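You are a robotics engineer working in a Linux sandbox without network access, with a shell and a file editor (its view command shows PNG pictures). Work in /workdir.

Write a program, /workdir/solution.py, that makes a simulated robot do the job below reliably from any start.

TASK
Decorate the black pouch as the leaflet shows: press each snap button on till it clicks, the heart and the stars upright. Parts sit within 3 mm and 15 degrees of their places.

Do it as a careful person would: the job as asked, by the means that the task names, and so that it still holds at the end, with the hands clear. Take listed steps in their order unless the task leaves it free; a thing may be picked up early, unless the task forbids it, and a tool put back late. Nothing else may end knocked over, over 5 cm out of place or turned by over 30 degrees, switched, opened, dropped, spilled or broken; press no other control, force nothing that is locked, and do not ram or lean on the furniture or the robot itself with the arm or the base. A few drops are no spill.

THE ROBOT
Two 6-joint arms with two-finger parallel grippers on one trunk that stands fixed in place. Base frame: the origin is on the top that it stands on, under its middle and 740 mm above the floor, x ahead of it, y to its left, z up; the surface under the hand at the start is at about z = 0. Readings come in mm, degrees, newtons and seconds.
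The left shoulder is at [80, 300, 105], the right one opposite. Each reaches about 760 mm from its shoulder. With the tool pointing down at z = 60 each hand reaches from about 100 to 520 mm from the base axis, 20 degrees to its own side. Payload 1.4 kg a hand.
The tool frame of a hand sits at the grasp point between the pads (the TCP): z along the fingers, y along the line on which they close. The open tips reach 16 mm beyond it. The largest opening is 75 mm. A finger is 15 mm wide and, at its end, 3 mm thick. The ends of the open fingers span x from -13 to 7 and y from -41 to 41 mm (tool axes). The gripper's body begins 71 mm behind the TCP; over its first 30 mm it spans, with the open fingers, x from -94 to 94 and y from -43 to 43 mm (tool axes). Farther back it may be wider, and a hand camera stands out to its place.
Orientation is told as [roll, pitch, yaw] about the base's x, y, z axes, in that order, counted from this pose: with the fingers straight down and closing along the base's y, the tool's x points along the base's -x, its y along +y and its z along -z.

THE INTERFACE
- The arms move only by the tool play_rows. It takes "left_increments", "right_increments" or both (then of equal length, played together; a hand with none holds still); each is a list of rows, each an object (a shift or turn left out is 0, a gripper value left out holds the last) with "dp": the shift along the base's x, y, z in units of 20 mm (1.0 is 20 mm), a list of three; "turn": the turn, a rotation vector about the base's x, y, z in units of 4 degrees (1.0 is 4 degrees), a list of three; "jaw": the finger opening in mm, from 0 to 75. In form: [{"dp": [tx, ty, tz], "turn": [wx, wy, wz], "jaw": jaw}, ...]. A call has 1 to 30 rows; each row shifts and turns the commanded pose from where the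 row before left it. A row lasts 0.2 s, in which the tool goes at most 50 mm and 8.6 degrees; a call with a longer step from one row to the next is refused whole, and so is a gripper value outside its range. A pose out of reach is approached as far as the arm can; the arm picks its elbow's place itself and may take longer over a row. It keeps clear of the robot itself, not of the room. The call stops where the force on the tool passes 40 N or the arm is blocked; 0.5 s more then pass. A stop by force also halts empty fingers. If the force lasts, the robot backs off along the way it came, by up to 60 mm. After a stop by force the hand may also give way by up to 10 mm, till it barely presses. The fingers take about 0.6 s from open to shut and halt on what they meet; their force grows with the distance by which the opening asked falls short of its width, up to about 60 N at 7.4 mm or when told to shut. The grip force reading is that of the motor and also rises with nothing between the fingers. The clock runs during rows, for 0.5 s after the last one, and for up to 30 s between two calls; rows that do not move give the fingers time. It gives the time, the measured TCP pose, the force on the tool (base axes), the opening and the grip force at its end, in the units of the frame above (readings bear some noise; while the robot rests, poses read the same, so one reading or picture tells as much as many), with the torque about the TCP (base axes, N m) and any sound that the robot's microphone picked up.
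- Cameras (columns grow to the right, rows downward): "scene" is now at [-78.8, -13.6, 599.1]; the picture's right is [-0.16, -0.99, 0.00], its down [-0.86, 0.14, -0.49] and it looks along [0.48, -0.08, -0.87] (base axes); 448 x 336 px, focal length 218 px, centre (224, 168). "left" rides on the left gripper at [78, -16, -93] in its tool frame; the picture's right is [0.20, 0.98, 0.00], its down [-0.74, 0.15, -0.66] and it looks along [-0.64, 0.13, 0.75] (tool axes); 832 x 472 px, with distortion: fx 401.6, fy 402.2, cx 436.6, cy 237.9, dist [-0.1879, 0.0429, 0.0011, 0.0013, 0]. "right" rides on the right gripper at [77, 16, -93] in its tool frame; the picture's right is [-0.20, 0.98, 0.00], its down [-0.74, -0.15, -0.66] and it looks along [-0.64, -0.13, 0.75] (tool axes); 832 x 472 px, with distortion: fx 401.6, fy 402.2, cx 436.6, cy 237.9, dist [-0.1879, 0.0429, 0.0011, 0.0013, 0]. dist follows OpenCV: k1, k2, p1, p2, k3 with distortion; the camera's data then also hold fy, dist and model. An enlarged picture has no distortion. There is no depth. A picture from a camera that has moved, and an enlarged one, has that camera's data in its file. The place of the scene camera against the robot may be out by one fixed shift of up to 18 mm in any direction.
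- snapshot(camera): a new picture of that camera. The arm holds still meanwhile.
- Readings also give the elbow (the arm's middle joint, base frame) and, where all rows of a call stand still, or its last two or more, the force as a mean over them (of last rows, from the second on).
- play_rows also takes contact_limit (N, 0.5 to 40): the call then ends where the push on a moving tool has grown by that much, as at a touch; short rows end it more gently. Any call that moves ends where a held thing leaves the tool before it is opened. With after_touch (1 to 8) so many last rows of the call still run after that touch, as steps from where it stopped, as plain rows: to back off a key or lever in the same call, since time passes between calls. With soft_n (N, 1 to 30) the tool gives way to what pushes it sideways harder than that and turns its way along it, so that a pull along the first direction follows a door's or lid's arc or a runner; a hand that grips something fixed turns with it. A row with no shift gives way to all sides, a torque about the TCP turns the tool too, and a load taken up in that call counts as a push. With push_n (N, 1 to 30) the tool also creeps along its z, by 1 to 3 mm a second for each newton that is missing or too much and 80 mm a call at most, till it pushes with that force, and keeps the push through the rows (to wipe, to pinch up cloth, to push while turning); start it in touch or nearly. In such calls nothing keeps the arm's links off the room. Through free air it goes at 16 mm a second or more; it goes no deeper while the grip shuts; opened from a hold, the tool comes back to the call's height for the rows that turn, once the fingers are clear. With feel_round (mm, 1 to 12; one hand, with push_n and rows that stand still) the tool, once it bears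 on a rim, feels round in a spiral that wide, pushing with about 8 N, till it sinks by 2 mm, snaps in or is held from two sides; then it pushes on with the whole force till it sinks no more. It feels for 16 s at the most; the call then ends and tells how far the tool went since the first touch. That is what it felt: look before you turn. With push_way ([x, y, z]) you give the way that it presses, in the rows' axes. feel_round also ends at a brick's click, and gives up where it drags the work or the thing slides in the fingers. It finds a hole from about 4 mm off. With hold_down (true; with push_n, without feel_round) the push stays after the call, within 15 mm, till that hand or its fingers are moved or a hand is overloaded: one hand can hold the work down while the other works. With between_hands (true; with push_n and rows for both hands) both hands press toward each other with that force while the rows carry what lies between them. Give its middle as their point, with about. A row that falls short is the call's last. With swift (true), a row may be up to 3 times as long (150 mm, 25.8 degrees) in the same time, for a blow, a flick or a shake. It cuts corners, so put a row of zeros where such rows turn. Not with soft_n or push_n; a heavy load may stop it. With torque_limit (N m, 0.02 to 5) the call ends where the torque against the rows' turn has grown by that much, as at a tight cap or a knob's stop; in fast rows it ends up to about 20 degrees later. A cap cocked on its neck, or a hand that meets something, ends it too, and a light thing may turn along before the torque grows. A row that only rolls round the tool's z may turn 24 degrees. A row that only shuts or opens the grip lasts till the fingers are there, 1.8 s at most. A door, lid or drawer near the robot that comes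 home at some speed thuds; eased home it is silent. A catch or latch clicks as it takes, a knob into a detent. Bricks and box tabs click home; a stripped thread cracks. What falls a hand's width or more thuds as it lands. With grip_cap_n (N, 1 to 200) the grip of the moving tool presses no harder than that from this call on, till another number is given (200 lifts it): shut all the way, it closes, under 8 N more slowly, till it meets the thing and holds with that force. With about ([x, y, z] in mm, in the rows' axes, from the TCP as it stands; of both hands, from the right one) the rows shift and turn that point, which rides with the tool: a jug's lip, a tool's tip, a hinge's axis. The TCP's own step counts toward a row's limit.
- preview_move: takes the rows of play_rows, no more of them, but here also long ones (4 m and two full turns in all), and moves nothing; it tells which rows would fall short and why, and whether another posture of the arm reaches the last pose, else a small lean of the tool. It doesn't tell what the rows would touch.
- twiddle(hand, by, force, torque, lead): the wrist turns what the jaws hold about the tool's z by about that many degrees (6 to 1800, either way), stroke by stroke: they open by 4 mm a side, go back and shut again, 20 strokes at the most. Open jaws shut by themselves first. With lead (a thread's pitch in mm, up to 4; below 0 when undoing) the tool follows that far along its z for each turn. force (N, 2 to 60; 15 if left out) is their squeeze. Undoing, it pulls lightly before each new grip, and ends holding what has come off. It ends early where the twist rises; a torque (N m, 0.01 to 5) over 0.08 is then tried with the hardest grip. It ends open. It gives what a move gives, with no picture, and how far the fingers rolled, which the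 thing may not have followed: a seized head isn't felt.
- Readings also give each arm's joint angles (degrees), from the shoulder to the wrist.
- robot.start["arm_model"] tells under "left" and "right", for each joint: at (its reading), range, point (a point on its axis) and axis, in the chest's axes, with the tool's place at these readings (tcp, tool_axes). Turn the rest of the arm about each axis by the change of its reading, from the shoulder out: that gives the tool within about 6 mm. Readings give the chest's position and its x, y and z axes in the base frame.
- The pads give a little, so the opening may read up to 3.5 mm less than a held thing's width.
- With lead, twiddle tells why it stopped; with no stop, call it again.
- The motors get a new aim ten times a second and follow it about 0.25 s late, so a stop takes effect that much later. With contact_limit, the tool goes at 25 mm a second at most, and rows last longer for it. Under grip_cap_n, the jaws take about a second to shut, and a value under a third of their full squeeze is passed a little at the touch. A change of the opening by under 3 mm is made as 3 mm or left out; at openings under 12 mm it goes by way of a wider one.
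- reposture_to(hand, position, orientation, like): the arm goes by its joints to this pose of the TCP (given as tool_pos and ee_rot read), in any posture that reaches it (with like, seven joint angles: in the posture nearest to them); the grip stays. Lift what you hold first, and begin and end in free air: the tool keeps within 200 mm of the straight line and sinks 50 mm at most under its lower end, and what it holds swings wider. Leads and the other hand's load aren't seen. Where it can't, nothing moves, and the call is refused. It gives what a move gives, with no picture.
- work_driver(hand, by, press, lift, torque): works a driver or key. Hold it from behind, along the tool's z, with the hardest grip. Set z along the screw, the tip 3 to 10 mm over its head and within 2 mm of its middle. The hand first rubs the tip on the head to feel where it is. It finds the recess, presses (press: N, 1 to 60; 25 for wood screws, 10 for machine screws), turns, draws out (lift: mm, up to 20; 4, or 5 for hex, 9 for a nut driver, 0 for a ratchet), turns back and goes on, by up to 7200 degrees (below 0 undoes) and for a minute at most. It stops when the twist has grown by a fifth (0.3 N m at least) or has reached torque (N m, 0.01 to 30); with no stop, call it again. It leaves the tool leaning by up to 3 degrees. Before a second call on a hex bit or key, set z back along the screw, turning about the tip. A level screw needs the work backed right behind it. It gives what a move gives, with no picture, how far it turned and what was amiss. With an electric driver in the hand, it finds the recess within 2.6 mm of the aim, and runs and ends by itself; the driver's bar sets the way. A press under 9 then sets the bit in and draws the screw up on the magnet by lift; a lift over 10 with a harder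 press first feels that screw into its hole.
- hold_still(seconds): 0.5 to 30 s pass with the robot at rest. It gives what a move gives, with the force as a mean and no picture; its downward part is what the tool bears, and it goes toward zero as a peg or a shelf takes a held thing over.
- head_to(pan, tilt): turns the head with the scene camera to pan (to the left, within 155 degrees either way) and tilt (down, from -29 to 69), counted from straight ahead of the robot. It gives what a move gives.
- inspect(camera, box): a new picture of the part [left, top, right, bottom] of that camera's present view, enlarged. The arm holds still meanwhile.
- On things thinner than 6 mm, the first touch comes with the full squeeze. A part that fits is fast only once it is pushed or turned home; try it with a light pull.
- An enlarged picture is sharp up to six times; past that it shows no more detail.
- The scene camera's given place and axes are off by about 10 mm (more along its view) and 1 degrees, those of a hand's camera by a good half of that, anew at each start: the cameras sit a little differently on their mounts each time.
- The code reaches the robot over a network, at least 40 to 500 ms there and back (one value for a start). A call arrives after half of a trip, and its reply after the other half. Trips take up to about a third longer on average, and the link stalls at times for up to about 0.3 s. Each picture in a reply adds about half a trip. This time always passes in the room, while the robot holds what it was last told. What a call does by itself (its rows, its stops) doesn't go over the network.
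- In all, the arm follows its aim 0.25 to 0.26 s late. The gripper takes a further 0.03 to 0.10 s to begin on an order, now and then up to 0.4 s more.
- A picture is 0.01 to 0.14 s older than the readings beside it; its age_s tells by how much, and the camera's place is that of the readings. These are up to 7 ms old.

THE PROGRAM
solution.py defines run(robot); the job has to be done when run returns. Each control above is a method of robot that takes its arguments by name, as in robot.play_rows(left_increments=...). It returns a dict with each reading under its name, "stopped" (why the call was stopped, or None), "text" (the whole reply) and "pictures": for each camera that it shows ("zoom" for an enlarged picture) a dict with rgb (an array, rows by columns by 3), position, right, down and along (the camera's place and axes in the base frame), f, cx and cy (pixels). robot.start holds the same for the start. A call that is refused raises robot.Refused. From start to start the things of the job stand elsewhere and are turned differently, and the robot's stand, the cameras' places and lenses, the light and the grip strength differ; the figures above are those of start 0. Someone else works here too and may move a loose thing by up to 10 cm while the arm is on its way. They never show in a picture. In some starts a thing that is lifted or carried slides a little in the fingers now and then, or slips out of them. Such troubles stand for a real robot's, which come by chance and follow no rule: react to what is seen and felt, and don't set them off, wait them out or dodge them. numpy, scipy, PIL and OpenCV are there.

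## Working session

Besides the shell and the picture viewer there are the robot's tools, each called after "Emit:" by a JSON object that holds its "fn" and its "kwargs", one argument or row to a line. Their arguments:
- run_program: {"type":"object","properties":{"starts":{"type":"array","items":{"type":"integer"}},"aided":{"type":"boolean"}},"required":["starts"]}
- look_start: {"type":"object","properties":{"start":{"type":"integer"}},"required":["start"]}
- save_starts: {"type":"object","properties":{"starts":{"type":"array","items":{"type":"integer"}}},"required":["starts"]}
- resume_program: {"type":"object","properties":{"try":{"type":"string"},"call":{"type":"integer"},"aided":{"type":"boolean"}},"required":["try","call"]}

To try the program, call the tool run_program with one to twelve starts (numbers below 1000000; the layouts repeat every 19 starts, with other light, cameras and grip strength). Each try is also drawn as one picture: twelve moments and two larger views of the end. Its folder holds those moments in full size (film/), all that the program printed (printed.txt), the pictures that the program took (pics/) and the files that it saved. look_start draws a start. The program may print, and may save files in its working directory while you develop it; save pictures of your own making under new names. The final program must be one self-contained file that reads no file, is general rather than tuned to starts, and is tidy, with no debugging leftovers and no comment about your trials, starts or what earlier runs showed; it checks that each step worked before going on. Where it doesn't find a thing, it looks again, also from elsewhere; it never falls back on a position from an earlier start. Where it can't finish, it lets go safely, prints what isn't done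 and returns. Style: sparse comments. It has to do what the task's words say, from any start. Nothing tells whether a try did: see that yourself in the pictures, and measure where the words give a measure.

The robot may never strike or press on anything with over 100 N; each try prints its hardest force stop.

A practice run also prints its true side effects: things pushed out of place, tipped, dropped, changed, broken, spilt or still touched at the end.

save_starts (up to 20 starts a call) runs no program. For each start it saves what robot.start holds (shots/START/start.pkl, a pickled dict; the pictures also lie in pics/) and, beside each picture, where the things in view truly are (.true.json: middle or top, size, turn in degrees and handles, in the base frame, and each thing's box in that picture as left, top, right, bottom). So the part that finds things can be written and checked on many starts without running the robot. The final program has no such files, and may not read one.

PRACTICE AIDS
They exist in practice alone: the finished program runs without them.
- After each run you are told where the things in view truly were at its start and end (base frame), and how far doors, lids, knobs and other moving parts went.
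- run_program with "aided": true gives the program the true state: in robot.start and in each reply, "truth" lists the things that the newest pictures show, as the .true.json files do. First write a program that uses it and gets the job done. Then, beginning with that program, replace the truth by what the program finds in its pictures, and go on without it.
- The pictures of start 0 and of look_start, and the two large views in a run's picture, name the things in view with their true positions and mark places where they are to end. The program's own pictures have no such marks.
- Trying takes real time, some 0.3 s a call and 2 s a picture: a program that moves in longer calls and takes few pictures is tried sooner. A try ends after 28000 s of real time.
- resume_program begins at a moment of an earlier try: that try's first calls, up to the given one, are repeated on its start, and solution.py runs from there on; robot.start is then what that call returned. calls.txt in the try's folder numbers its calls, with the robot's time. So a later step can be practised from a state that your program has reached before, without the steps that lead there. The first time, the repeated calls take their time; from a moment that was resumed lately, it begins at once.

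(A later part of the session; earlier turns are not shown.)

```bash
cd /workdir && cat src/a_geom.py src/c_finger.py src/d_button.py
```

```text
"""Press the ten snap buttons on to the pouch, in the leaflet's order."""
import cv2
import numpy as np
from scipy import ndimage
from scipy.optimize import least_squares
from scipy.spatial.transform import Rotation

UP = np.array([0.0, 0.0, 1.0])
SIDE = {"left": 1, "right": -1}


# ---------------------------------------------------------------- poses (4 x 4, mm and degrees)

def frame(rot=None, pos=(0, 0, 0)):
    pose = np.eye(4)
    if rot is not None:
        pose[:3, :3] = rot
    pose[:3, 3] = pos
    return pose


def turn(vector):
    return Rotation.from_rotvec(np.asarray(vector, float), degrees=True).as_matrix()


def turn_of(rot):
    return Rotation.from_matrix(rot[:3, :3]).as_rotvec(degrees=True)


def rx(a):
    c, s = np.cos(np.radians(a)), np.sin(np.radians(a))
    return np.array([[1, 0, 0], [0, c, -s], [0, s, c]])


def ry(a):
    c, s = np.cos(np.radians(a)), np.sin(np.radians(a))
    return np.array([[c, 0, s], [0, 1, 0], [-s, 0, c]])


def rz(a):
    c, s = np.cos(np.radians(a)), np.sin(np.radians(a))
    return np.array([[c, -s, 0], [s, c, 0], [0, 0, 1]])


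def inv(pose):
    return frame(pose[:3, :3].T, -pose[:3, :3].T @ pose[:3, 3])


def apply(pose, points):
    return np.asarray(points, float) @ pose[:3, :3].T + pose[:3, 3]


def nudge(x):
    return frame(turn(x[3:6]), x[:3])


def twist(pose):
    return np.r_[pose[:3, 3], turn_of(pose)]


def shifted(pose, by):
    return frame(pose[:3, :3], pose[:3, 3] + by)


def wrap(a, period=360.0):
    return (a + period / 2) % period - period / 2


def heading(v):
    return np.degrees(np.arctan2(v[1], v[0]))


def norm(v):
    return np.linalg.norm(v, axis=-1)


def unit(v):
    return v / np.maximum(norm(v), 1e-9)[..., None]


def angle(a, b):
    return np.degrees(np.arccos(np.clip(unit(a) @ unit(b), -1, 1)))


def align(a, b):
    """The shortest turn that takes direction a to b."""
    return turn(unit(np.cross(a, b)) * angle(a, b))


def circle(n):
    a = np.arange(n) * 2 * np.pi / n
    return np.c_[np.cos(a), np.sin(a), np.zeros(n)]


# ---------------------------------------------------------------- arm kinematics

DOWN = np.diag([-1.0, 1.0, -1.0])
UPPER, FORE, BEND, WRIST = 264.0, 252.3, 13.77, 74.0
TCP = np.array([44.0, 0.0, 166.3])


def foot(hand):
    return np.array([60.0, 300.0 * SIDE[hand], 0.0])


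def links(hand, q):
    """Shoulder, elbow, wrist, hand root and tool pose; q is azimuth, three pitches, sway and roll."""
    plane = rz(q[0])
    shoulder = foot(hand) + plane @ [20.0, 0, 105.0]
    elbow = shoulder + UPPER * plane @ ry(q[1])[:, 2]
    wrist = elbow + FORE * plane @ ry(q[1] + q[2] - BEND)[:, 2]
    root = wrist + WRIST * plane @ ry(q[1] + q[2] + q[3])[:, 2]
    rot = plane @ ry(q[1] + q[2] + q[3] - 180) @ rx(q[4]) @ rz(q[5]) @ DOWN
    return shoulder, elbow, wrist, root, frame(rot, root + rot @ TCP)


def tool_at(hand, q):
    return links(hand, q)[4]


def joints_for(hand, pose):
    """Joint angles for a tool pose, or None beyond the arm's length."""
    root = pose[:3, 3] - pose[:3, :3] @ TCP - foot(hand)
    azimuth = heading(root)
    m = rz(-azimuth) @ pose[:3, :3] @ DOWN
    pitch = np.degrees(np.arctan2(m[0, 2], m[2, 2]))
    sway = np.degrees(np.arcsin(np.clip(-m[1, 2], -1, 1)))
    roll = np.degrees(np.arctan2(m[1, 0], m[1, 1]))
    out, _, high = rz(-azimuth) @ root + WRIST * ry(pitch)[:, 2] - [20.0, 0, 105.0]
    span = np.hypot(out, high)
    if not 60 < span < UPPER + FORE - 2:
        return None
    inner = np.degrees(np.arccos((UPPER ** 2 + span ** 2 - FORE ** 2) / (2 * UPPER * span)))
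    fold = np.degrees(np.arccos((span ** 2 - UPPER ** 2 - FORE ** 2) / (2 * UPPER * FORE)))
    shoulder, elbow = np.degrees(np.arctan2(out, high)) - inner, fold + BEND
    return np.array([azimuth, shoulder, elbow, pitch + 180 - shoulder - elbow, sway, roll])


# ---------------------------------------------------------------- pictures

class View:
    """A picture; pose is the camera's, as read."""

    def __init__(self, pic):
        self.rgb = np.asarray(pic["rgb"], np.float32)
        self.grey = self.rgb.mean(2)
        axes = np.c_[pic["right"], pic["down"], pic["along"]]
        self.pose = frame(Rotation.from_matrix(axes).as_matrix(), pic["position"])
        self.f = np.array([pic["f"], pic.get("fy", pic["f"])], float)
        self.centre = np.array([pic["cx"], pic["cy"]], float) - 0.5
        self.dist = np.asarray(pic.get("dist", np.zeros(5)), float)
        self.size = np.array(self.grey.shape[::-1])

    def bend(self, x, y):
        k1, k2, p1, p2, k3 = self.dist
        r2 = x * x + y * y
        gain = 1 + r2 * (k1 + r2 * (k2 + r2 * k3))
        return np.stack([x * gain + 2 * p1 * x * y + p2 * (r2 + 2 * x * x),
                         y * gain + 2 * p2 * x * y + p1 * (r2 + 2 * y * y)], -1)

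    def project(self, points):
        """Pixels of points given in the camera's frame."""
        depth = np.maximum(points[..., 2], 1.0)
        return self.bend(points[..., 0] / depth, points[..., 1] / depth) * self.f + self.centre

    def rays(self, pixels):
        goal = (np.asarray(pixels, float) - self.centre) / self.f
        xy = goal.copy()
        for _ in range(25 if self.dist.any() else 0):
            xy += goal - self.bend(xy[..., 0], xy[..., 1])
        return np.concatenate([xy, np.ones_like(xy[..., :1])], -1)

    def shows(self, pixels, margin=2):
        return ((pixels >= margin) & (pixels <= self.size - 1 - margin)).all(-1)

    def sample(self, image, pixels):
        at = np.clip(pixels, -9, 9999).astype(np.float32)
        return cv2.remap(image, at[..., 0], at[..., 1], cv2.INTER_LINEAR, borderMode=cv2.BORDER_REPLICATE)


def on_plane(camera, rays, height):
    """Where rays of a camera meet the plane z = height of the frame that its pose is given in."""
    way = rays @ camera[:3, :3].T
    return camera[:3, 3] + way * ((height - camera[2, 3]) / np.minimum(way[..., 2:], -1e-6))


def grid(middle, half, step, height):
    x = np.arange(-half[0], half[0] + step / 2, step) + middle[0]
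    y = np.arange(-half[1], half[1] + step / 2, step) + middle[1]
    xx, yy = np.meshgrid(x, y)
    return np.dstack([xx, yy, np.full_like(xx, height)])


def peaks(profiles):
    """Place (in samples, between them too) and height of each row's maximum."""
    rows = np.arange(len(profiles))
    best = profiles.argmax(1)
    at = np.clip(best, 1, profiles.shape[1] - 2)
    a, b, c = (profiles[rows, at + k] for k in (-1, 0, 1))
    place = at + np.clip(0.5 * (a - c) / np.minimum(a - 2 * b + c, -1e-6), -1, 1)
    return place, np.where(best == at, b, 0)


def settle(misses, x, spread, sigma, rounds=5):
    """Robust least squares, with x held to zero within spread."""
    spread = np.asarray(spread, float)
    for _ in range(rounds):
        miss = misses(x)
        slope = np.array([misses(x + d) - miss for d in np.eye(len(x)) * 1e-3]).T * 1e3
        w = 1 / np.hypot(sigma, miss / 1.5)
        x = x - np.linalg.lstsq(np.r_[slope * w[:, None], np.diag(1 / spread)], np.r_[miss * w, x / spread], rcond=None)[0]
    return x


def find_edges(view, image, pose, points, normals, reach, least):
    """Where the image falls most steeply along each outline normal, within reach (mm)."""
    local = apply(pose, points)
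    scale = view.f[0] / local[:, 2].mean()
    step = max(0.5, reach * scale / 20)
    gap = max(2, int(round(0.25 * scale / step)))
    across = np.arange(-int(reach * scale / step) - gap - 1, int(reach * scale / step) + gap + 2) * step
    middle = view.project(local)
    pixels = middle[:, None] + across[:, None] * normals[:, None]
    profile = ndimage.gaussian_filter1d(view.sample(image, pixels), gap / 2, axis=1, mode="nearest")
    fall = profile[:, :-2 * gap] - profile[:, 2 * gap:]
    place, height = peaks(fall * (1 - 0.3 * (across[gap:-gap] / across[-gap - 1]) ** 2))
    found = middle + (across[gap] + place * step)[:, None] * normals
    return found, (height > least) & view.shows(found), scale


def fit_outline(view, image, pose, outline, reaches, spread, least, prior=None):
    """Move a thing (posed in the camera's frame) till its outline lies on edges. Gives the share that does."""
    prior = pose if prior is None else prior
    for reach in reaches:
        points, normals = outline(pose)
        if len(points) < 12:
            return pose, 0.0
        found, seen, scale = find_edges(view, image, pose, points, normals, reach, least)
        if seen.sum() < 10:
            return pose, 0.0

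        def misses(x):
            return ((view.project(apply(prior @ nudge(x), points[seen])) - found[seen]) * normals[seen]).sum(1) / scale

        x = settle(misses, twist(inv(prior) @ pose), spread, 0.2 * reach, 3)
        pose = prior @ nudge(x)
    return pose, (np.abs(misses(x)) < max(0.25, 0.8 / scale)).sum() / len(points)


def picture_normals(view, pose, points, along, outward):
    here = view.project(apply(pose, points))
    way = unit(view.project(apply(pose, points + 0.1 * along)) - here)
    normals = np.c_[way[:, 1], -way[:, 0]]
    out = view.project(apply(pose, points + 0.1 * outward)) - here
    return normals * np.where((normals * out).sum(1) < 0, -1, 1)[:, None]


# ---------------------------------------------------------------- the fingers (x, outward from the pad, z in the tool's frame)

TIP = 16.0
FINGER_END = np.array([(7, 0, 15.05), (7, 2.86, 15.9), (-3.8, 0, 15.05), (-3.8, 2.86, 15.9),
                       (7, 0, 0), (7, 5.6, 0), (-17.6, 0, 0), (-17.6, 5.6, 0)])
FINGER_ROOT = np.array([(7.5, 0, -9), (7.5, 8, -9), (8, 0, -45), (8, 28, -45), (-40, 0, -20), (-40, 12, -20)], float)


def finger(corners, gap, side):
    return (corners + [0, gap / 2, 0]) * [1, side, 1]


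def hull_of(pixels):
    return cv2.convexHull(pixels.astype(np.float32), returnPoints=False)[:, 0]


def finger_outline(view, tool, gap, sides=(-1, 1)):
    points, normals = [], []
    for side in sides:
        corners = finger(FINGER_END, gap, side)
        pixels = view.project(apply(tool, corners))
        hull = hull_of(pixels)
        for a, b in zip(hull, np.roll(hull, -1)):
            if max(corners[a, 2], corners[b, 2]) > 1:
                t = np.linspace(0.25, 0.75, 5) if abs(corners[a, 1] - corners[b, 1]) > 1 > abs(
                    corners[a, 2] - corners[b, 2]) else np.linspace(0.1, 0.9, 14)
                way = unit(pixels[b] - pixels[a])
                out = np.array([way[1], -way[0]])
                points.append(corners[a] + t[:, None] * (corners[b] - corners[a]))
                normals.append(np.tile(out * np.sign(out @ (pixels[a] - pixels.mean(0))), (len(t), 1)))
    return np.concatenate(points), np.concatenate(normals)


def behind_fingers(view, tool, gap, pixels, margin):
    """At which pixels a finger may hide, within margin (pixels), what lies between the pads."""
    covered = np.zeros(len(pixels), bool)
    for side in (-1, 1):
        if side * inv(tool)[1, 3] < gap / 2 - 4:
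            continue
        corners = view.project(apply(tool, finger(np.r_[FINGER_END, FINGER_ROOT], gap, side)))
        hull = corners[hull_of(corners)]
        way = unit(np.roll(hull, -1, 0) - hull)
        out = np.c_[way[:, 1], -way[:, 0]]
        out *= np.sign(((hull - hull.mean(0)) * out).sum(1))[:, None]
        covered |= (((pixels[:, None] - hull) * out).sum(2) < margin).all(1)
    return covered


def fit_fingers(view, tool, gap):
    """The tool's true pose in its camera's frame, from the fingertips against something light."""
    dark = -view.grey / np.percentile(view.grey, 70)
    scale = view.f[0] / norm(tool[:3, 3])
    shifts = grid((0, 0), (14, 14), 0.4, 0)[..., :2].reshape(-1, 1, 2) * scale
    tips, seen = [], []
    for side in (-1, 1):
        points, normals = finger_outline(view, tool, gap, [side])
        pixels = view.project(apply(tool, points)) + shifts
        step = view.sample(dark, pixels - 0.6 * scale * normals) - view.sample(dark, pixels + 0.6 * scale * normals)
        end = points[:, 2] > 15
        step = np.clip(step, -0.4, 0.4)
        tips.append(finger(FINGER_END[0], gap, side))
        seen.append(view.project(apply(tool, tips[-1])) + shifts[(step.mean(1) + step[:, end].mean(1)).argmax(), 0])
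    spread = [5, 5, 5, 0.6, 0.6, 0.6]
    x = settle(lambda x: (view.project(apply(tool @ nudge(x), tips)) - seen).ravel() / scale, np.zeros(6), spread, 0.5, 8)
    return fit_outline(view, dark, tool @ nudge(x), lambda pose: finger_outline(view, pose, gap),
                       (1.5, 1.0, 0.7), spread, 0.08, tool)


# ---------------------------------------------------------------- the buttons (origin at the stud's end, z through the face, y upright)

STUD, HEART_LEAN = 3.0, 18.0
MAT = np.array([0.82, 0.94, 1.0])
COLOURS = {"red": (352, 20, 0.45), "orange": (26, 15, 0.45), "yellow": (47, 14, 0.45), "green": (108, 34, 0.4),
           "teal": (176, 20, 0.52), "blue": (216, 22, 0.55), "purple": (263, 28, 0.36),
           "heart": (332, 20, 0.24), "star": (44, 26, 0.14)}


def hue_map(view, balance):
    hsv = cv2.cvtColor(view.rgb * balance.astype(np.float32), cv2.COLOR_RGB2HSV)
    return hsv[..., 0], hsv[..., 1] * hsv[..., 2] / (hsv[..., 2] + 25), hsv[..., 2]


def colour_map(hues, kind, strict=False):
    """The pixels that have a button's colour; strict leaves out the pale ones, such as wood."""
    hue, width, least = COLOURS[kind]
    return (np.abs(wrap(hues[0] - hue)) < width) & (hues[1] > max(least, 0.42 * strict))


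def chroma_map(view, kind):
    """How far each pixel leans toward a button's hue; unlike colour_map it keeps edges in their place."""
    way = np.cos(np.radians(COLOURS[kind][0] - np.array([0, 120, 240])))
    return cv2.GaussianBlur(view.rgb @ way.astype(np.float32), (0, 0), 0.8)


def mat_balance(view, camera, places):
    """Colour gains that take out a camera's cast, going by places where there is mostly mat."""
    pixels = view.project(apply(inv(camera), places))
    colours = view.sample(view.rgb, pixels[None])[0][view.shows(pixels)] + 6
    if len(colours) < 50:
        return np.ones(3)
    colours = colours[colours.sum(1) > 0.6 * np.percentile(colours.sum(1), 90)]
    blue = np.log(colours[:, 2] / colours[:, 0])
    gain = MAT / np.median(colours[np.abs(blue - np.percentile(blue, 70, method="nearest")) < 0.04], 0)
    return gain / gain.mean()


def tints(view, balance):
    """How much bluer and greener than the mat each pixel is, and its brightness, as logarithms."""
    r, g, b = np.log((cv2.GaussianBlur(view.rgb, (0, 0), 0.7) + 6) * balance / MAT).transpose(2, 0, 1)
    return b - r, g - (r + b) / 2, (r + g + b) / 3


def mat_map(tint):
    tinted = (np.abs(tint[0] - 0.02) < 0.085) & (np.abs(tint[1]) < 0.04)
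    return tinted & (tint[2] > np.percentile(tint[2][tinted], 75) - 0.9) if tinted.any() else tinted


def rings(outline, levels):
    return np.array([outline * [scale, scale, 0] + [0, 0, z] for scale, z in levels])


def ring_axes(ring):
    along = unit(np.roll(ring, -1, 0) - np.roll(ring, 1, 0))
    return along, np.cross(along, UP)


def stack_outline(view, pose, stack):
    """The silhouette of like rings, one over the other."""
    along, out = ring_axes(stack[0])
    normals = picture_normals(view, pose, stack[len(stack) // 2], along, out)
    level = (view.project(apply(pose, stack)) * normals).sum(-1).argmax(0)
    return stack[level, np.arange(len(level))], normals


class Shape:
    """layers holds (rings, coloured) from the stud up."""

    def __init__(self, layers, period, rim):
        self.layers, self.period = layers, period
        stud = rings(circle(8), [(2.8, 0)])[0]
        self.hull = np.concatenate([stud, *rings(rim, [(1, STUD)]), *(s.reshape(-1, 3) for s, _ in layers)])
        self.middle = np.array([0, 0, 8.0])

    def draw(self, view, pose, low, scale, size):
        canvas = np.zeros((size, size), np.uint8)
        for stack, coloured in self.layers[::1 if inv(pose)[2, 3] > 8 else -1]:
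            pixels = np.clip((view.project(apply(pose, stack)) - low) * scale * 16, -3e4, 3e4).astype(np.int32)
            if self.period == 0:
                cv2.fillConvexPoly(canvas, cv2.convexHull(pixels.reshape(-1, 2)), coloured, shift=4)
                continue
            for t in np.linspace(0, 1, 9):
                cv2.fillPoly(canvas, [(pixels[0] * (1 - t) + pixels[-1] * t).astype(np.int32)], coloured, shift=4)
        return canvas

    def outline(self, view, pose):
        points, normals = stack_outline(view, pose, self.layers[-1][0])
        if self.period:
            scale = 3 * pose[2, 3] / view.f[0]
            low = view.project(apply(pose, self.middle)) - 72 / scale
            beside = (view.project(apply(pose, points)) - low) * scale + 2.5 * normals
            keep = self.smooth & (view.sample(self.draw(view, pose, low, scale, 144), beside[None])[0] == 0)
            return points[keep], normals[keep]
        eye = inv(pose)[:3, 3]
        if eye[2] < 0.2 * norm(eye):
            points, normals = points[:0], normals[:0]
        for ring, way in zip(self.layers[1][0], (-1, 1)):
            along, out = ring_axes(ring)
            near = (out * unit(eye - ring)).sum(1) > 0.2
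            if near.any():
                points = np.r_[points, ring[near]]
                normals = np.r_[normals, picture_normals(view, pose, ring[near], along[near], way * UP)]
        return points, normals


def round_shape(band=(4.2, 9.8), dome=(8.9, 12.0, 16.0, 0.7)):
    radius, base, top, power = dome
    cap = [(radius * r, base + (top - base) * (1 - r * r) ** power) for r in (1, .98, .95, .9, .84, .76, .66, .55, .4, .2)]
    ring = circle(64)
    return Shape([(rings(ring, [(10, STUD), (10, band[0])]), 0), (rings(ring, [(10, band[0]), (10, band[1])]), 1),
                  (rings(ring, [(10, band[1]), (10, base - 1)]), 0), (rings(ring, cap), 1)], 0, ring * 10)


def star_shape(outer=14.2, inner=6.8):
    corners = circle(10) @ rz(90).T * np.tile([outer, inner], 5)[:, None]
    t = np.arange(8)[:, None] / 8
    ring = np.concatenate([a + t * (b - a) for a, b in zip(corners, np.roll(corners, -1, 0))])
    shape = Shape([(rings(ring, [(1, STUD), (1, 13.0)]), 1)], 72, ring)
    shape.smooth = np.arange(80) % 8 > 0
    return shape


def heart_ring(width, height, lift):
    t = np.linspace(0, 2 * np.pi, 2000)
    curve = np.c_[-width * np.sin(t) ** 3, height * (13 * np.cos(t) - 5 * np.cos(2 * t) - 2 * np.cos(3 * t) - np.cos(4 * t)) / 16]
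    length = np.r_[0, np.cumsum(norm(np.diff(curve, axis=0)))]
    at = np.arange(80) * length[-1] / 80
    return np.c_[np.interp(at, length, curve[:, 0]), np.interp(at, length, curve[:, 1]) + lift, np.zeros(80)]


def heart_shape(face=(12.3, 12.3, 2.1), levels=((1, 11.5), (1, 13.3), (0.95, 14.0))):
    body = heart_ring(13.6, 13.6, 2.1)
    shape = Shape([(rings(body, [(1, STUD), (1, 11.0)]), 0), (rings(heart_ring(*face), levels), 1)], 360, body)
    shape.smooth = np.abs(wrap(np.arange(80), 40)) > 2
    return shape


ROUND = round_shape()
SHAPES = {**dict.fromkeys(COLOURS, ROUND), "star": star_shape(), "heart": heart_shape()}


def lying_turns(shape, tipped):
    """Ways in which a button may lie on the table."""
    spins = np.arange(0, shape.period or 1, 12)
    if not tipped:
        return [rz(spin) @ rx(-HEART_LEAN * (shape.period == 360)) for spin in spins]
    turns = [lean @ rz(spin) for lean in (np.eye(3), rx(180), *(turn(20 * way) for way in circle(10))) for spin in spins]
    return turns + [rz(a) @ rx(90) @ rz(spin) for a in range(0, 360, 15) for spin in spins[::3 if shape.period > 72 else 1]]


class Blob:
    """A patch of one colour in a picture, to be compared with a shape."""
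    SIZE = 72

    def __init__(self, view, mask, depth):
        self.view = view
        self.middle = np.array([columns.mean(), rows.mean()])
        self.scale = self.SIZE / 54 * depth / view.f[0] / norm(view.rays(self.middle))
        self.low = self.middle - self.SIZE / 2 / self.scale
        self.pixels = grid((35.5, 35.5), (35.5, 35.5), 1, 0)[..., :2] / self.scale + self.low
        self.mask = view.sample(mask.astype(np.float32), self.pixels) > 0.5
        self.hidden = ~view.shows(self.pixels, 0)

    def draw(self, shape, pose):
        return (shape.draw(self.view, pose, self.low, self.scale, self.SIZE) > 0) & ~self.hidden

    def overlap(self, shape, pose):
        drawn = self.draw(shape, pose)
        return (drawn & self.mask).sum() / max(1, (drawn | (self.mask & ~self.hidden)).sum())

    def centred(self, shape, pose):
        """The pose shifted so that the shape's picture has the blob's middle."""
        rows, columns = np.nonzero(self.draw(shape, pose))
        if len(rows) < 10:
            return pose
        off = np.diff(self.view.rays([np.array([columns.mean(), rows.mean()]) / self.scale + self.low, self.middle]), axis=0)[0]
        return shifted(pose, off * pose[2, 3])


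def fit_button(view, image, shape, pose, spread, fingers=None, reaches=(1.5, 1.0, 0.6, 0.5), search=3.0):
    """Fit a shape to a chroma map. fingers is the tool in the camera's frame and its opening."""
    about = frame(None, shape.middle)

    def outline(at):
        at = at @ inv(about)
        points, normals = shape.outline(view, at)
        free = np.ones(len(points), bool)
        if fingers:
            free = ~behind_fingers(view, *fingers, view.project(apply(at, points)), 0.8 * view.f[0] / at[2, 3])
        return points[free] - shape.middle, normals[free]

    pose = pose @ about
    spread = np.r_[spread[:5], spread[5] if shape.period else 0.01]
    points, normals = outline(pose)
    if len(points) < 12:
        return pose @ inv(about), 0.0
    scale = view.f[0] / pose[2, 3]
    shifts = grid((0, 0), (search, search), 0.4, 0).reshape(-1, 1, 3)
    pixels = view.project(apply(pose, points)) + shifts[..., :2] * scale
    steps = view.sample(image, pixels - 0.6 * scale * normals) - view.sample(image, pixels + 0.6 * scale * normals)
    best = (np.sign(steps) * np.sqrt(np.abs(steps))).mean(1).argmax()
    least = max(4.0, 0.08 * np.percentile(steps[best], 80))
    pose, share = fit_outline(view, image, shifted(pose, shifts[best, 0]), outline, reaches, spread, least)
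    return pose @ inv(about), share


def measure_button(view, image, mask, shape, camera, floor=0.0, tipped=False):
    """The pose (in the camera's frame) of the button that a mask shows, and how well it fits, up to 1."""
    place = on_plane(camera, view.rays([columns.mean(), rows.mean()]), floor + 10)
    blob = Blob(view, mask, apply(inv(camera), place)[2])
    guesses = []
    for rot in lying_turns(shape, tipped):
        pose = blob.centred(shape, inv(camera) @ frame(rot, place - rot @ shape.middle))
        guesses.append((blob.overlap(shape, pose), pose))
    fits = []
    for _, pose in sorted(guesses, key=lambda guess: -guess[0])[:5]:
        pose, share = fit_button(view, image, shape, pose, [8, 8, 8, 2, 2, 6], reaches=(3, 2, 1.5, 1, 0.6, 0.5), search=1.6)
        fits.append((0.5 * share + 0.5 * blob.overlap(shape, pose), pose))
    quality, pose = max(fits, key=lambda fit: fit[0])
    return pose, quality


def patches(image, close):
    """The labels of a colour map's patches, gaps of close pixels bridged, and the largest ones' labels."""
    solid = image.astype(np.uint8)
    size = 2 * int(close / 2) + 1
    joined = cv2.dilate(solid, cv2.getStructuringElement(cv2.MORPH_ELLIPSE, (size, size)))
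    count, labels = cv2.connectedComponents(joined)
    labels *= solid
    areas = np.bincount(labels.ravel(), minlength=count)
    return labels, [k for k in 1 + np.argsort(-areas[1:])[:60] if areas[k] > 5]


def colour_spots(view, camera, image, height):
    """Place, area and breadth (mm, across the line of sight) of each patch, were it at that height."""
    labels, largest = patches(image, 1.5 * view.f[0] / camera[2, 3] + 1)
    boxes = ndimage.find_objects(labels)
    for k in largest:
        rows, columns = boxes[k - 1]
        pixels = np.argwhere(labels[rows, columns] == k)[:, ::-1] + [columns.start, rows.start]
        rays = view.rays(pixels.mean(0) + [(0, 0), (1, 0), (0, 1)])
        place = on_plane(camera, rays[0], height)
        if norm(place - camera[:3, 3]) < 1300:
            axes = (unit(rays[1:]) - unit(rays[0])) * norm(place - camera[:3, 3])
            yield place, len(pixels) * norm(np.cross(*axes)), 2 * norm((pixels - pixels.mean(0)) @ axes).max()


def spot_buttons(view, camera, balance, kinds):
    """What may be loose buttons, as (likeness, kind, place)."""
    hues = hue_map(view, balance)
    mat = mat_map(tints(view, balance)).astype(np.float32)
    for kind in kinds:
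        for strict in (False, True)[:1 + (kind == "star")]:
            for place, size, breadth in colour_spots(view, camera, colour_map(hues, kind, strict), 10):
                if 40 < size < 750 and breadth < 46:
                    around = view.project(apply(inv(camera), place * [1, 1, 0] + circle(24) * 30))
                    likeness = np.exp(-0.5 * (np.log(size / 300) / 0.7) ** 2) * (0.15 + 0.85 * view.sample(mat, around[None]).mean())
                    yield likeness, kind, place
```

```bash
cd /workdir && cat src/e_pouch.py src/f_room.py
```

```text
# ---------------------------------------------------------------- the pouch (x right, y up as on the leaflet, z from the table)

RIM, RIM_Z, SOCKET_TOP = 9.05, 17.7, 18.0
SEAM_X, SEAM_Y, SEAM_Z = 98.1, -58.7, 14.3


def beyond_pouch(pouch, place):
    return (np.abs(apply(inv(pouch), place)[:2] - (0, 5)) - (105, 65)).max()


def on_arc(degrees):
    return rz(degrees)[:2, 1] * 78.0 + [0, -30.0]


STEPS = [("heart", (0, 7.0)), ("star", (-28.0, -30.0)), ("star", (28.0, -30.0)),
         ("red", on_arc(75)), ("orange", on_arc(50)), ("yellow", on_arc(25)), ("green", on_arc(0)),
         ("teal", on_arc(-25)), ("blue", on_arc(-50)), ("purple", on_arc(-75))]
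SOCKETS = np.array([[*place, SOCKET_TOP] for _, place in STEPS])


def seam_points():
    ys = np.arange(SEAM_Y + 4, 56, 1.5)
    xs = np.arange(-SEAM_X + 4, SEAM_X - 3, 1.5)
    points = [(s * SEAM_X, y, SEAM_Z) for s in (-1, 1) for y in ys] + [(x, SEAM_Y, SEAM_Z) for x in xs]
    normals = [(s, 0, 0) for s in (-1, 1) for _ in ys] + [(0, -1, 0)] * len(xs)
    return np.array(points), np.array(normals, float)


SEAM, SEAM_OUT = seam_points()


def ring_map(view, camera, points, step):
    """How much each point of a level grid looks like the middle of a socket."""
    pixels = view.project(apply(inv(camera), points))
    level = np.log(view.sample(view.grey, pixels) + 8)
    level = cv2.GaussianBlur(level, (0, 0), 0.6 / step)
    gy, gx = np.gradient(level, step)
    gain = view.shows(pixels) / (np.hypot(gx, gy) + 0.08)
    offsets = grid((0, 0), (16, 16), step, 0)
    r = norm(offsets)
    band = np.exp(-0.5 * ((r - RIM) / 1.0) ** 2)
    kernel = (-unit(offsets) * (band / band.sum())[..., None]).astype(np.float32)
    return sum(cv2.filter2D((g * gain).astype(np.float32), -1, kernel[..., k]) for k, g in enumerate((gx, gy)))


def match_pattern(spots, weights, slack):
    """Best fits of the sockets' pattern to spots: (score, turn and scale, shift), as complex numbers."""
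    z = spots[:, 0] + 1j * spots[:, 1]
    w = SOCKETS[:, 0] + 1j * SOCKETS[:, 1]
    i, j = np.triu_indices(len(z), 1)
    a, b = np.nonzero(~np.eye(len(w), dtype=bool))
    scale = (z[i] - z[j])[:, None] / (w[a] - w[b])
    pair, model = np.nonzero(np.abs(np.abs(scale) - 1) < slack)
    scale = scale[pair, model]
    shift = z[i[pair]] - scale * w[a[model]]
    miss = np.abs((scale[:, None] * w + shift[:, None])[..., None] - z)
    score = (weights * np.exp(-0.5 * (miss / 3.5) ** 2)).max(2).sum(1)
    fits = []
    for k in np.argsort(-score):
        if all(abs(shift[k] - s) > 8 or abs(scale[k] - c) > 0.15 for _, c, s in fits):
            fits.append((score[k], scale[k], shift[k]))
            if len(fits) == 4:
                break
    return fits


def leather_marks(view, camera, bare, reach):
    """Rim and seam points seen near where a camera (posed in the pouch's frame) expects them:
    the points, their pixels, the normals in the picture, and the step that each belongs to."""
    ring = circle(32)
    rims = (SOCKETS[bare, None] + ring * RIM + [0, 0, RIM_Z - SOCKET_TOP]).reshape(-1, 3)
    points = np.r_[rims, SEAM]
    normals = np.r_[np.tile(ring, (len(bare), 1)), SEAM_OUT]
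    owner = np.r_[np.repeat(bare, len(ring)), np.full(len(SEAM), -1)].astype(int)
    step = 0.2
    across = np.arange(-reach - 1, reach + 1.01, step)
    pixels = view.project(apply(inv(camera), points[:, None] + across[:, None] * normals[:, None]))
    grey = ndimage.gaussian_filter1d(view.sample(view.grey, pixels), 1.0, axis=1)
    floor = grey[:, -5:].mean(1, keepdims=True) + 10
    rim = (grey[:, 3:-7] - grey[:, 7:-3]) / floor
    seam = (grey[:, 5:-5] - np.maximum(grey[:, :-10], grey[:, 10:])) / floor
    place, height = peaks(np.where(owner[:, None] < 0, seam, rim))
    seen = view.shows(pixels).all(1) & (height > np.where(owner < 0, 0.35, 0.2))
    found = view.project(apply(inv(camera), points + (across[5] + place * step)[:, None] * normals))
    normals = picture_normals(view, inv(camera), points, np.cross(UP, normals), normals)
    return points[seen], found[seen], normals[seen], owner[seen]


def button_marks(view, camera, step, image, reach):
    """The same for the outline of a round button that sits on its socket."""
    seat = frame(None, SOCKETS[step] - STUD * UP)
    pose = inv(camera) @ seat
    points, normals = ROUND.outline(view, pose)
    points, normals = points[::2], normals[::2]
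    if len(points) < 8 or pose[2, 3] < 30:
        return points[:0], normals[:0], normals[:0], np.zeros(0, int)
    found, seen, _ = find_edges(view, image, pose, points, normals, reach, 10.0)
    return apply(seat, points[seen]), found[seen], normals[seen], np.full(seen.sum(), step)


def swayed(camera, x):
    pivot = frame(None, (0, 0, 150.0))
    return camera @ pivot @ nudge(x) @ inv(pivot)


def fit_pouch(view, camera, seated, reaches=(3.0, 2.0, 1.2, 1.0), spread=(6, 6, 6, 2, 2, 2)):
    """Refine a camera's pose in the pouch's frame. Gives a quality, the pose and the share of each socket that fits."""
    bare = [step for step in range(len(STEPS)) if step not in seated]
    images = {step: chroma_map(view, STEPS[step][0]) for step in seated if SHAPES[STEPS[step][0]] is ROUND}
    x = np.zeros(6)
    for reach in reaches:
        marks = [leather_marks(view, swayed(camera, x), bare, reach)]
        marks += [button_marks(view, swayed(camera, x), step, image, reach) for step, image in images.items()]
        points, found, normals, owner = (np.concatenate(part) for part in zip(*marks))
        if len(points) < 25:
            return 0.0, camera, np.zeros(len(STEPS))
        scale = view.f[0] / apply(inv(camera), points)[:, 2]

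        def misses(x):
            return ((view.project(apply(inv(swayed(camera, x)), points)) - found) * normals).sum(1) / scale

        x = settle(misses, x, spread, 0.25 * reach, 4)
    good = owner[np.abs(misses(x)) < 0.38]
    shares = np.bincount(good[good >= 0], minlength=len(STEPS)) / np.where(np.isin(range(len(STEPS)), seated), 56, 32)
    return np.maximum(shares - 0.25, 0).sum() + (good < 0).sum() / 40, swayed(camera, x), shares


def search_pouch(view, camera, balance, middle, half, seated):
    """Look for the pouch in a part of the table; gives what fit_pouch gives."""
    points = grid(middle, (half, half), 1.0, SOCKET_TOP)
    rings = ring_map(view, camera, points, 1.0)
    top = (rings == ndimage.maximum_filter(rings, 15)) & (rings > 0.12)
    order = np.argsort(-rings[top])[:26]
    spots, weights = points[top][order], rings[top][order]
    hues = hue_map(view, balance)
    for kind in {STEPS[step][0] for step in seated}:
        for place, size, _ in colour_spots(view, camera, colour_map(hues, kind), SOCKET_TOP + 8):
            if 80 < size < 700 and norm(place[:2] - middle) < 1.4 * half:
                spots, weights = np.r_[spots, [place]], np.r_[weights, 0.4]
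    best = 0.0, camera, np.zeros(len(STEPS))
    if len(spots) < 2:
        return best
    rays = apply(inv(camera), spots)
    for _, scale, shift in match_pattern(spots, weights, 0.12):
        guess = inv(frame(rz(np.degrees(np.angle(scale))), (shift.real, shift.imag, 0))) @ camera
        guess[:3, 3] = (guess[:3, 3] - UP * SOCKET_TOP) / abs(scale) + UP * SOCKET_TOP
        x = np.zeros(6)
        for reach in (7, 7, 5):
            apart = norm((on_plane(swayed(guess, x), rays, spots[:, 2:]) - SOCKETS[:, None])[..., :2])
            near = apart.min(1) < reach
            which = apart.argmin(1)[near]
            x = settle(lambda x: (on_plane(swayed(guess, x), rays[which], spots[which, 2:]) - SOCKETS[near])[:, :2].ravel(),
                       x, (15, 15, 15, 4, 4, 4), 1.0, 3)
        fit = fit_pouch(view, swayed(guess, x), seated, (3.0, 3.0, 2.0, 1.2, 1.0), (12, 12, 12, 4, 4, 4))
        best = max(best, fit, key=lambda fit: fit[0])
    return best


# ---------------------------------------------------------------- the table, and what the arms must keep clear of

JOINT_RANGE = {"left": np.array([(-173, 148), (-88, 118), (2, 175), (-88, 88), (-88, 88), (-118, 118)]),
               "right": np.array([(-148, 173), (-88, 118), (2, 175), (-88, 88), (-88, 88), (-118, 118)])}
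LEAFLET_HALF, LEAFLET_DEPTH, LEAFLET_TOP, LEAFLET_LEAN = 210.0, 193.0, 265.0, np.radians(20)
HAND_BALLS = np.array([(-79, 28, -87, 16), (-79, -28, -87, 16), (-5, 28, -87, 16), (-5, -28, -87, 16),
                       (-44, 0, -108, 38), (-44, 0, -155, 38), (-40, 0, -55, 18)], float)
CELL = 5.0


def bulk(hand, q, gap):
    """Balls that cover the hand and the wrist, as centres and radii; the last two are the fingertips."""
    _, _, wrist, root, tool = links(hand, q)
    balls = np.r_[HAND_BALLS, [(78, -16 * SIDE[hand], -93, 20), (-12, gap / 2 + 6, -35, 18), (-12, -gap / 2 - 6, -35, 18),
                               (0, gap / 2, 8, 9), (0, -gap / 2, 8, 9)]]
    motor = root + 58 * rz(q[0]) @ ry(q[1:4].sum() - 180)[:, 0]
    return np.r_[[wrist, motor], apply(tool, balls[:, :3])], np.r_[45, 35, balls[:, 3]]


def from_rod(points, a, b):
    t = np.clip((points - a) @ (b - a) / ((b - a) @ (b - a)), 0, 1)
    return norm(points - a - t[:, None] * (b - a))


def self_clearance(hand, q):
    """The room between a hand and the robot's own parts."""
    centres, radii = bulk(hand, q, 45)
    shoulder, elbow = links(hand, q)[:2]
    rods = [(foot(hand), shoulder, 66), (shoulder, elbow, 48), (np.zeros(3), 600 * UP, 50)]
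    radii[6] += 36
    return min((from_rod(centres, a, b) - radii - r).min() for a, b, r in rods)


def skeleton(hand, q):
    """Balls that cover a whole arm."""
    shoulder, elbow, wrist, root, _ = links(hand, q)
    centres, radii = bulk(hand, q, 75)
    rods = np.r_[np.linspace(foot(hand), shoulder, 4), np.linspace(shoulder, elbow, 9), np.linspace(elbow, wrist, 9), [root]]
    return np.r_[rods, centres], np.r_[np.full(len(rods), 48.0), radii]


def robot_mask(view, joints):
    """The pixels of a scene picture that the arms and the camera's pole may cover."""
    mask = np.zeros(view.grey.shape, np.uint8)
    parts = [(np.linspace((0, 0, 0), (-95, 0, 380), 16), np.r_[42, np.full(15, 16.0)])]
    for hand, q in joints.items():
        parts += [skeleton(hand, q), (foot(hand) + np.outer([-70, -35, 35, 70], (0, 1, 0)), np.full(4, 40.0))]
    for centres, radii in parts:
        for point, radius in zip(apply(inv(view.pose), centres), radii):
            if point[2] > 80:
                middle = np.clip(view.project(point), -9999, 9999).astype(int).tolist()
                cv2.circle(mask, middle, int((radius + 16) * view.f[0] * norm(point) / point[2] ** 2), 1, -1)
    return mask > 0


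class Room:
    """A map of the table from the scene camera, with the leaflet and the wall behind it."""

    def __init__(self):
        self.cells = grid((250, 0), (900, 900), CELL, 0)
        self.seen, self.mat, self.pale, self.dark = np.zeros((4, *self.cells.shape[:2]), bool)
        self.table = np.ones_like(self.mat)
        self.open = self.wide_open = np.zeros(self.mat.shape)
        self.leaflet = self.wall = None

    def at(self, layer, points):
        index = np.rint((np.asarray(points)[..., :2] - self.cells[0, 0, :2]) / CELL).astype(int)
        index = np.clip(index, 0, len(self.cells) - 1)
        return layer[index[..., 1], index[..., 0]]

    def add(self, view, balance, hidden):
        local = apply(inv(view.pose), self.cells)
        pixels = view.project(local)
        tint = tints(view, balance)
        mat = mat_map(tint)
        level = tint[2] - np.median(tint[2][mat] if mat.any() else tint[2])
        seen = view.shows(pixels) & (local[..., 2] > 50) & (view.sample(hidden.astype(np.float32), pixels) == 0)
        pale = ~mat & (level > -0.7) & (np.abs(tint[0] + 0.2) < 0.13)
        self.seen |= seen
        for layer, image in ((self.mat, mat), (self.pale, pale), (self.dark, level < -0.85)):
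            layer[seen] = view.sample(image.astype(np.float32), pixels)[seen] > 0.5
        large = ndimage.binary_opening(self.seen & ~self.mat, np.ones((9, 9)))
        self.open = ndimage.distance_transform_edt(self.mat) * CELL
        self.wide_open = ndimage.distance_transform_edt(~large) * CELL

    def find_bounds(self):
        """Find the mat's outline, then the leaflet's foot within it, then the wall."""
        solid = cv2.morphologyEx(self.mat.astype(np.uint8), cv2.MORPH_OPEN, np.ones((7, 7)))
        count, labels = cv2.connectedComponents(cv2.dilate(solid, np.ones((25, 25))))
        if count < 2:
            return False
        solid = (solid > 0) & (labels == 1 + np.bincount(labels[solid > 0])[1:].argmax())
        hull = cv2.convexHull(cv2.findNonZero(solid.astype(np.uint8)))
        self.table = cv2.fillConvexPoly(np.zeros(solid.shape, np.uint8), hull, 1) > 0
        inner = ndimage.distance_transform_edt(self.table) * CELL > 45
        level = np.select([self.pale, self.mat, self.seen], [1, -1, -0.5], 0).astype(np.float32)
        best = 0.25, None
        for way in np.arange(-90, 90.1, 1.5):
            points = grid((450, 0), (350, 800), CELL, 0) @ rz(way).T
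            strip = cv2.blur(self.at(level, points), (3, int(2 * LEAFLET_HALF / CELL) + 1))
            step = (strip[:, 4:] - strip[:, :-4]) / 2 * self.at(inner, points[:, 2:-2])
            k = np.unravel_index(step.argmax(), step.shape)
            if step[k] > best[0]:
                best = step[k], frame(rz(way), points[:, 2:-2][k])
        if best[1] is None:
            return False
        self.leaflet = best[1]
        ways = [self.leaflet[:3, :3] @ rz(a)[:, 0] for a in np.arange(-16, 16.1, 1)]
        depths = [self.cells[solid] @ way for way in ways]
        k = np.argmax([(depth > depth.max() - 15).sum() for depth in depths])
        self.wall = ways[k], max(depths[k].max(), self.leaflet[:3, 3] @ ways[k] + LEAFLET_DEPTH)
        return True

    def clearance(self, centres, radii):
        if self.leaflet is None:
            return np.inf
        x, y, z = apply(inv(self.leaflet), centres).T
        face = (np.abs(x - LEAFLET_DEPTH / 2) - LEAFLET_DEPTH / 2) * np.cos(LEAFLET_LEAN) + z * np.sin(LEAFLET_LEAN)
        gaps = np.c_[face, np.abs(y) - LEAFLET_HALF - 10, z - LEAFLET_TOP]
        leaflet = norm(np.maximum(gaps, 0)) + np.minimum(gaps.max(1), 0)
        return (np.minimum(leaflet, self.wall[1] - 15 - centres @ self.wall[0]) - radii).min()

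    def open_table(self, place):
        """Whether a place that a camera sees is on the table and not a picture on the leaflet."""
        if self.leaflet is None:
            return True
        x, y, _ = apply(inv(self.leaflet), place)
        return place @ self.wall[0] < self.wall[1] and not (x > 0 and abs(y) < LEAFLET_HALF + 5 + 0.45 * x)

    def dark_places(self):
        """Where the pouch may be, the likeliest first."""
        share = cv2.blur((self.dark & self.table).astype(np.float32), (21, 21))
        share = cv2.GaussianBlur(share, (0, 0), 5)
        top = (share == ndimage.maximum_filter(share, 25)) & (share > 0.25)
        return [place for place in self.cells[top][np.argsort(-share[top])] if self.open_table(place)][:4]
```

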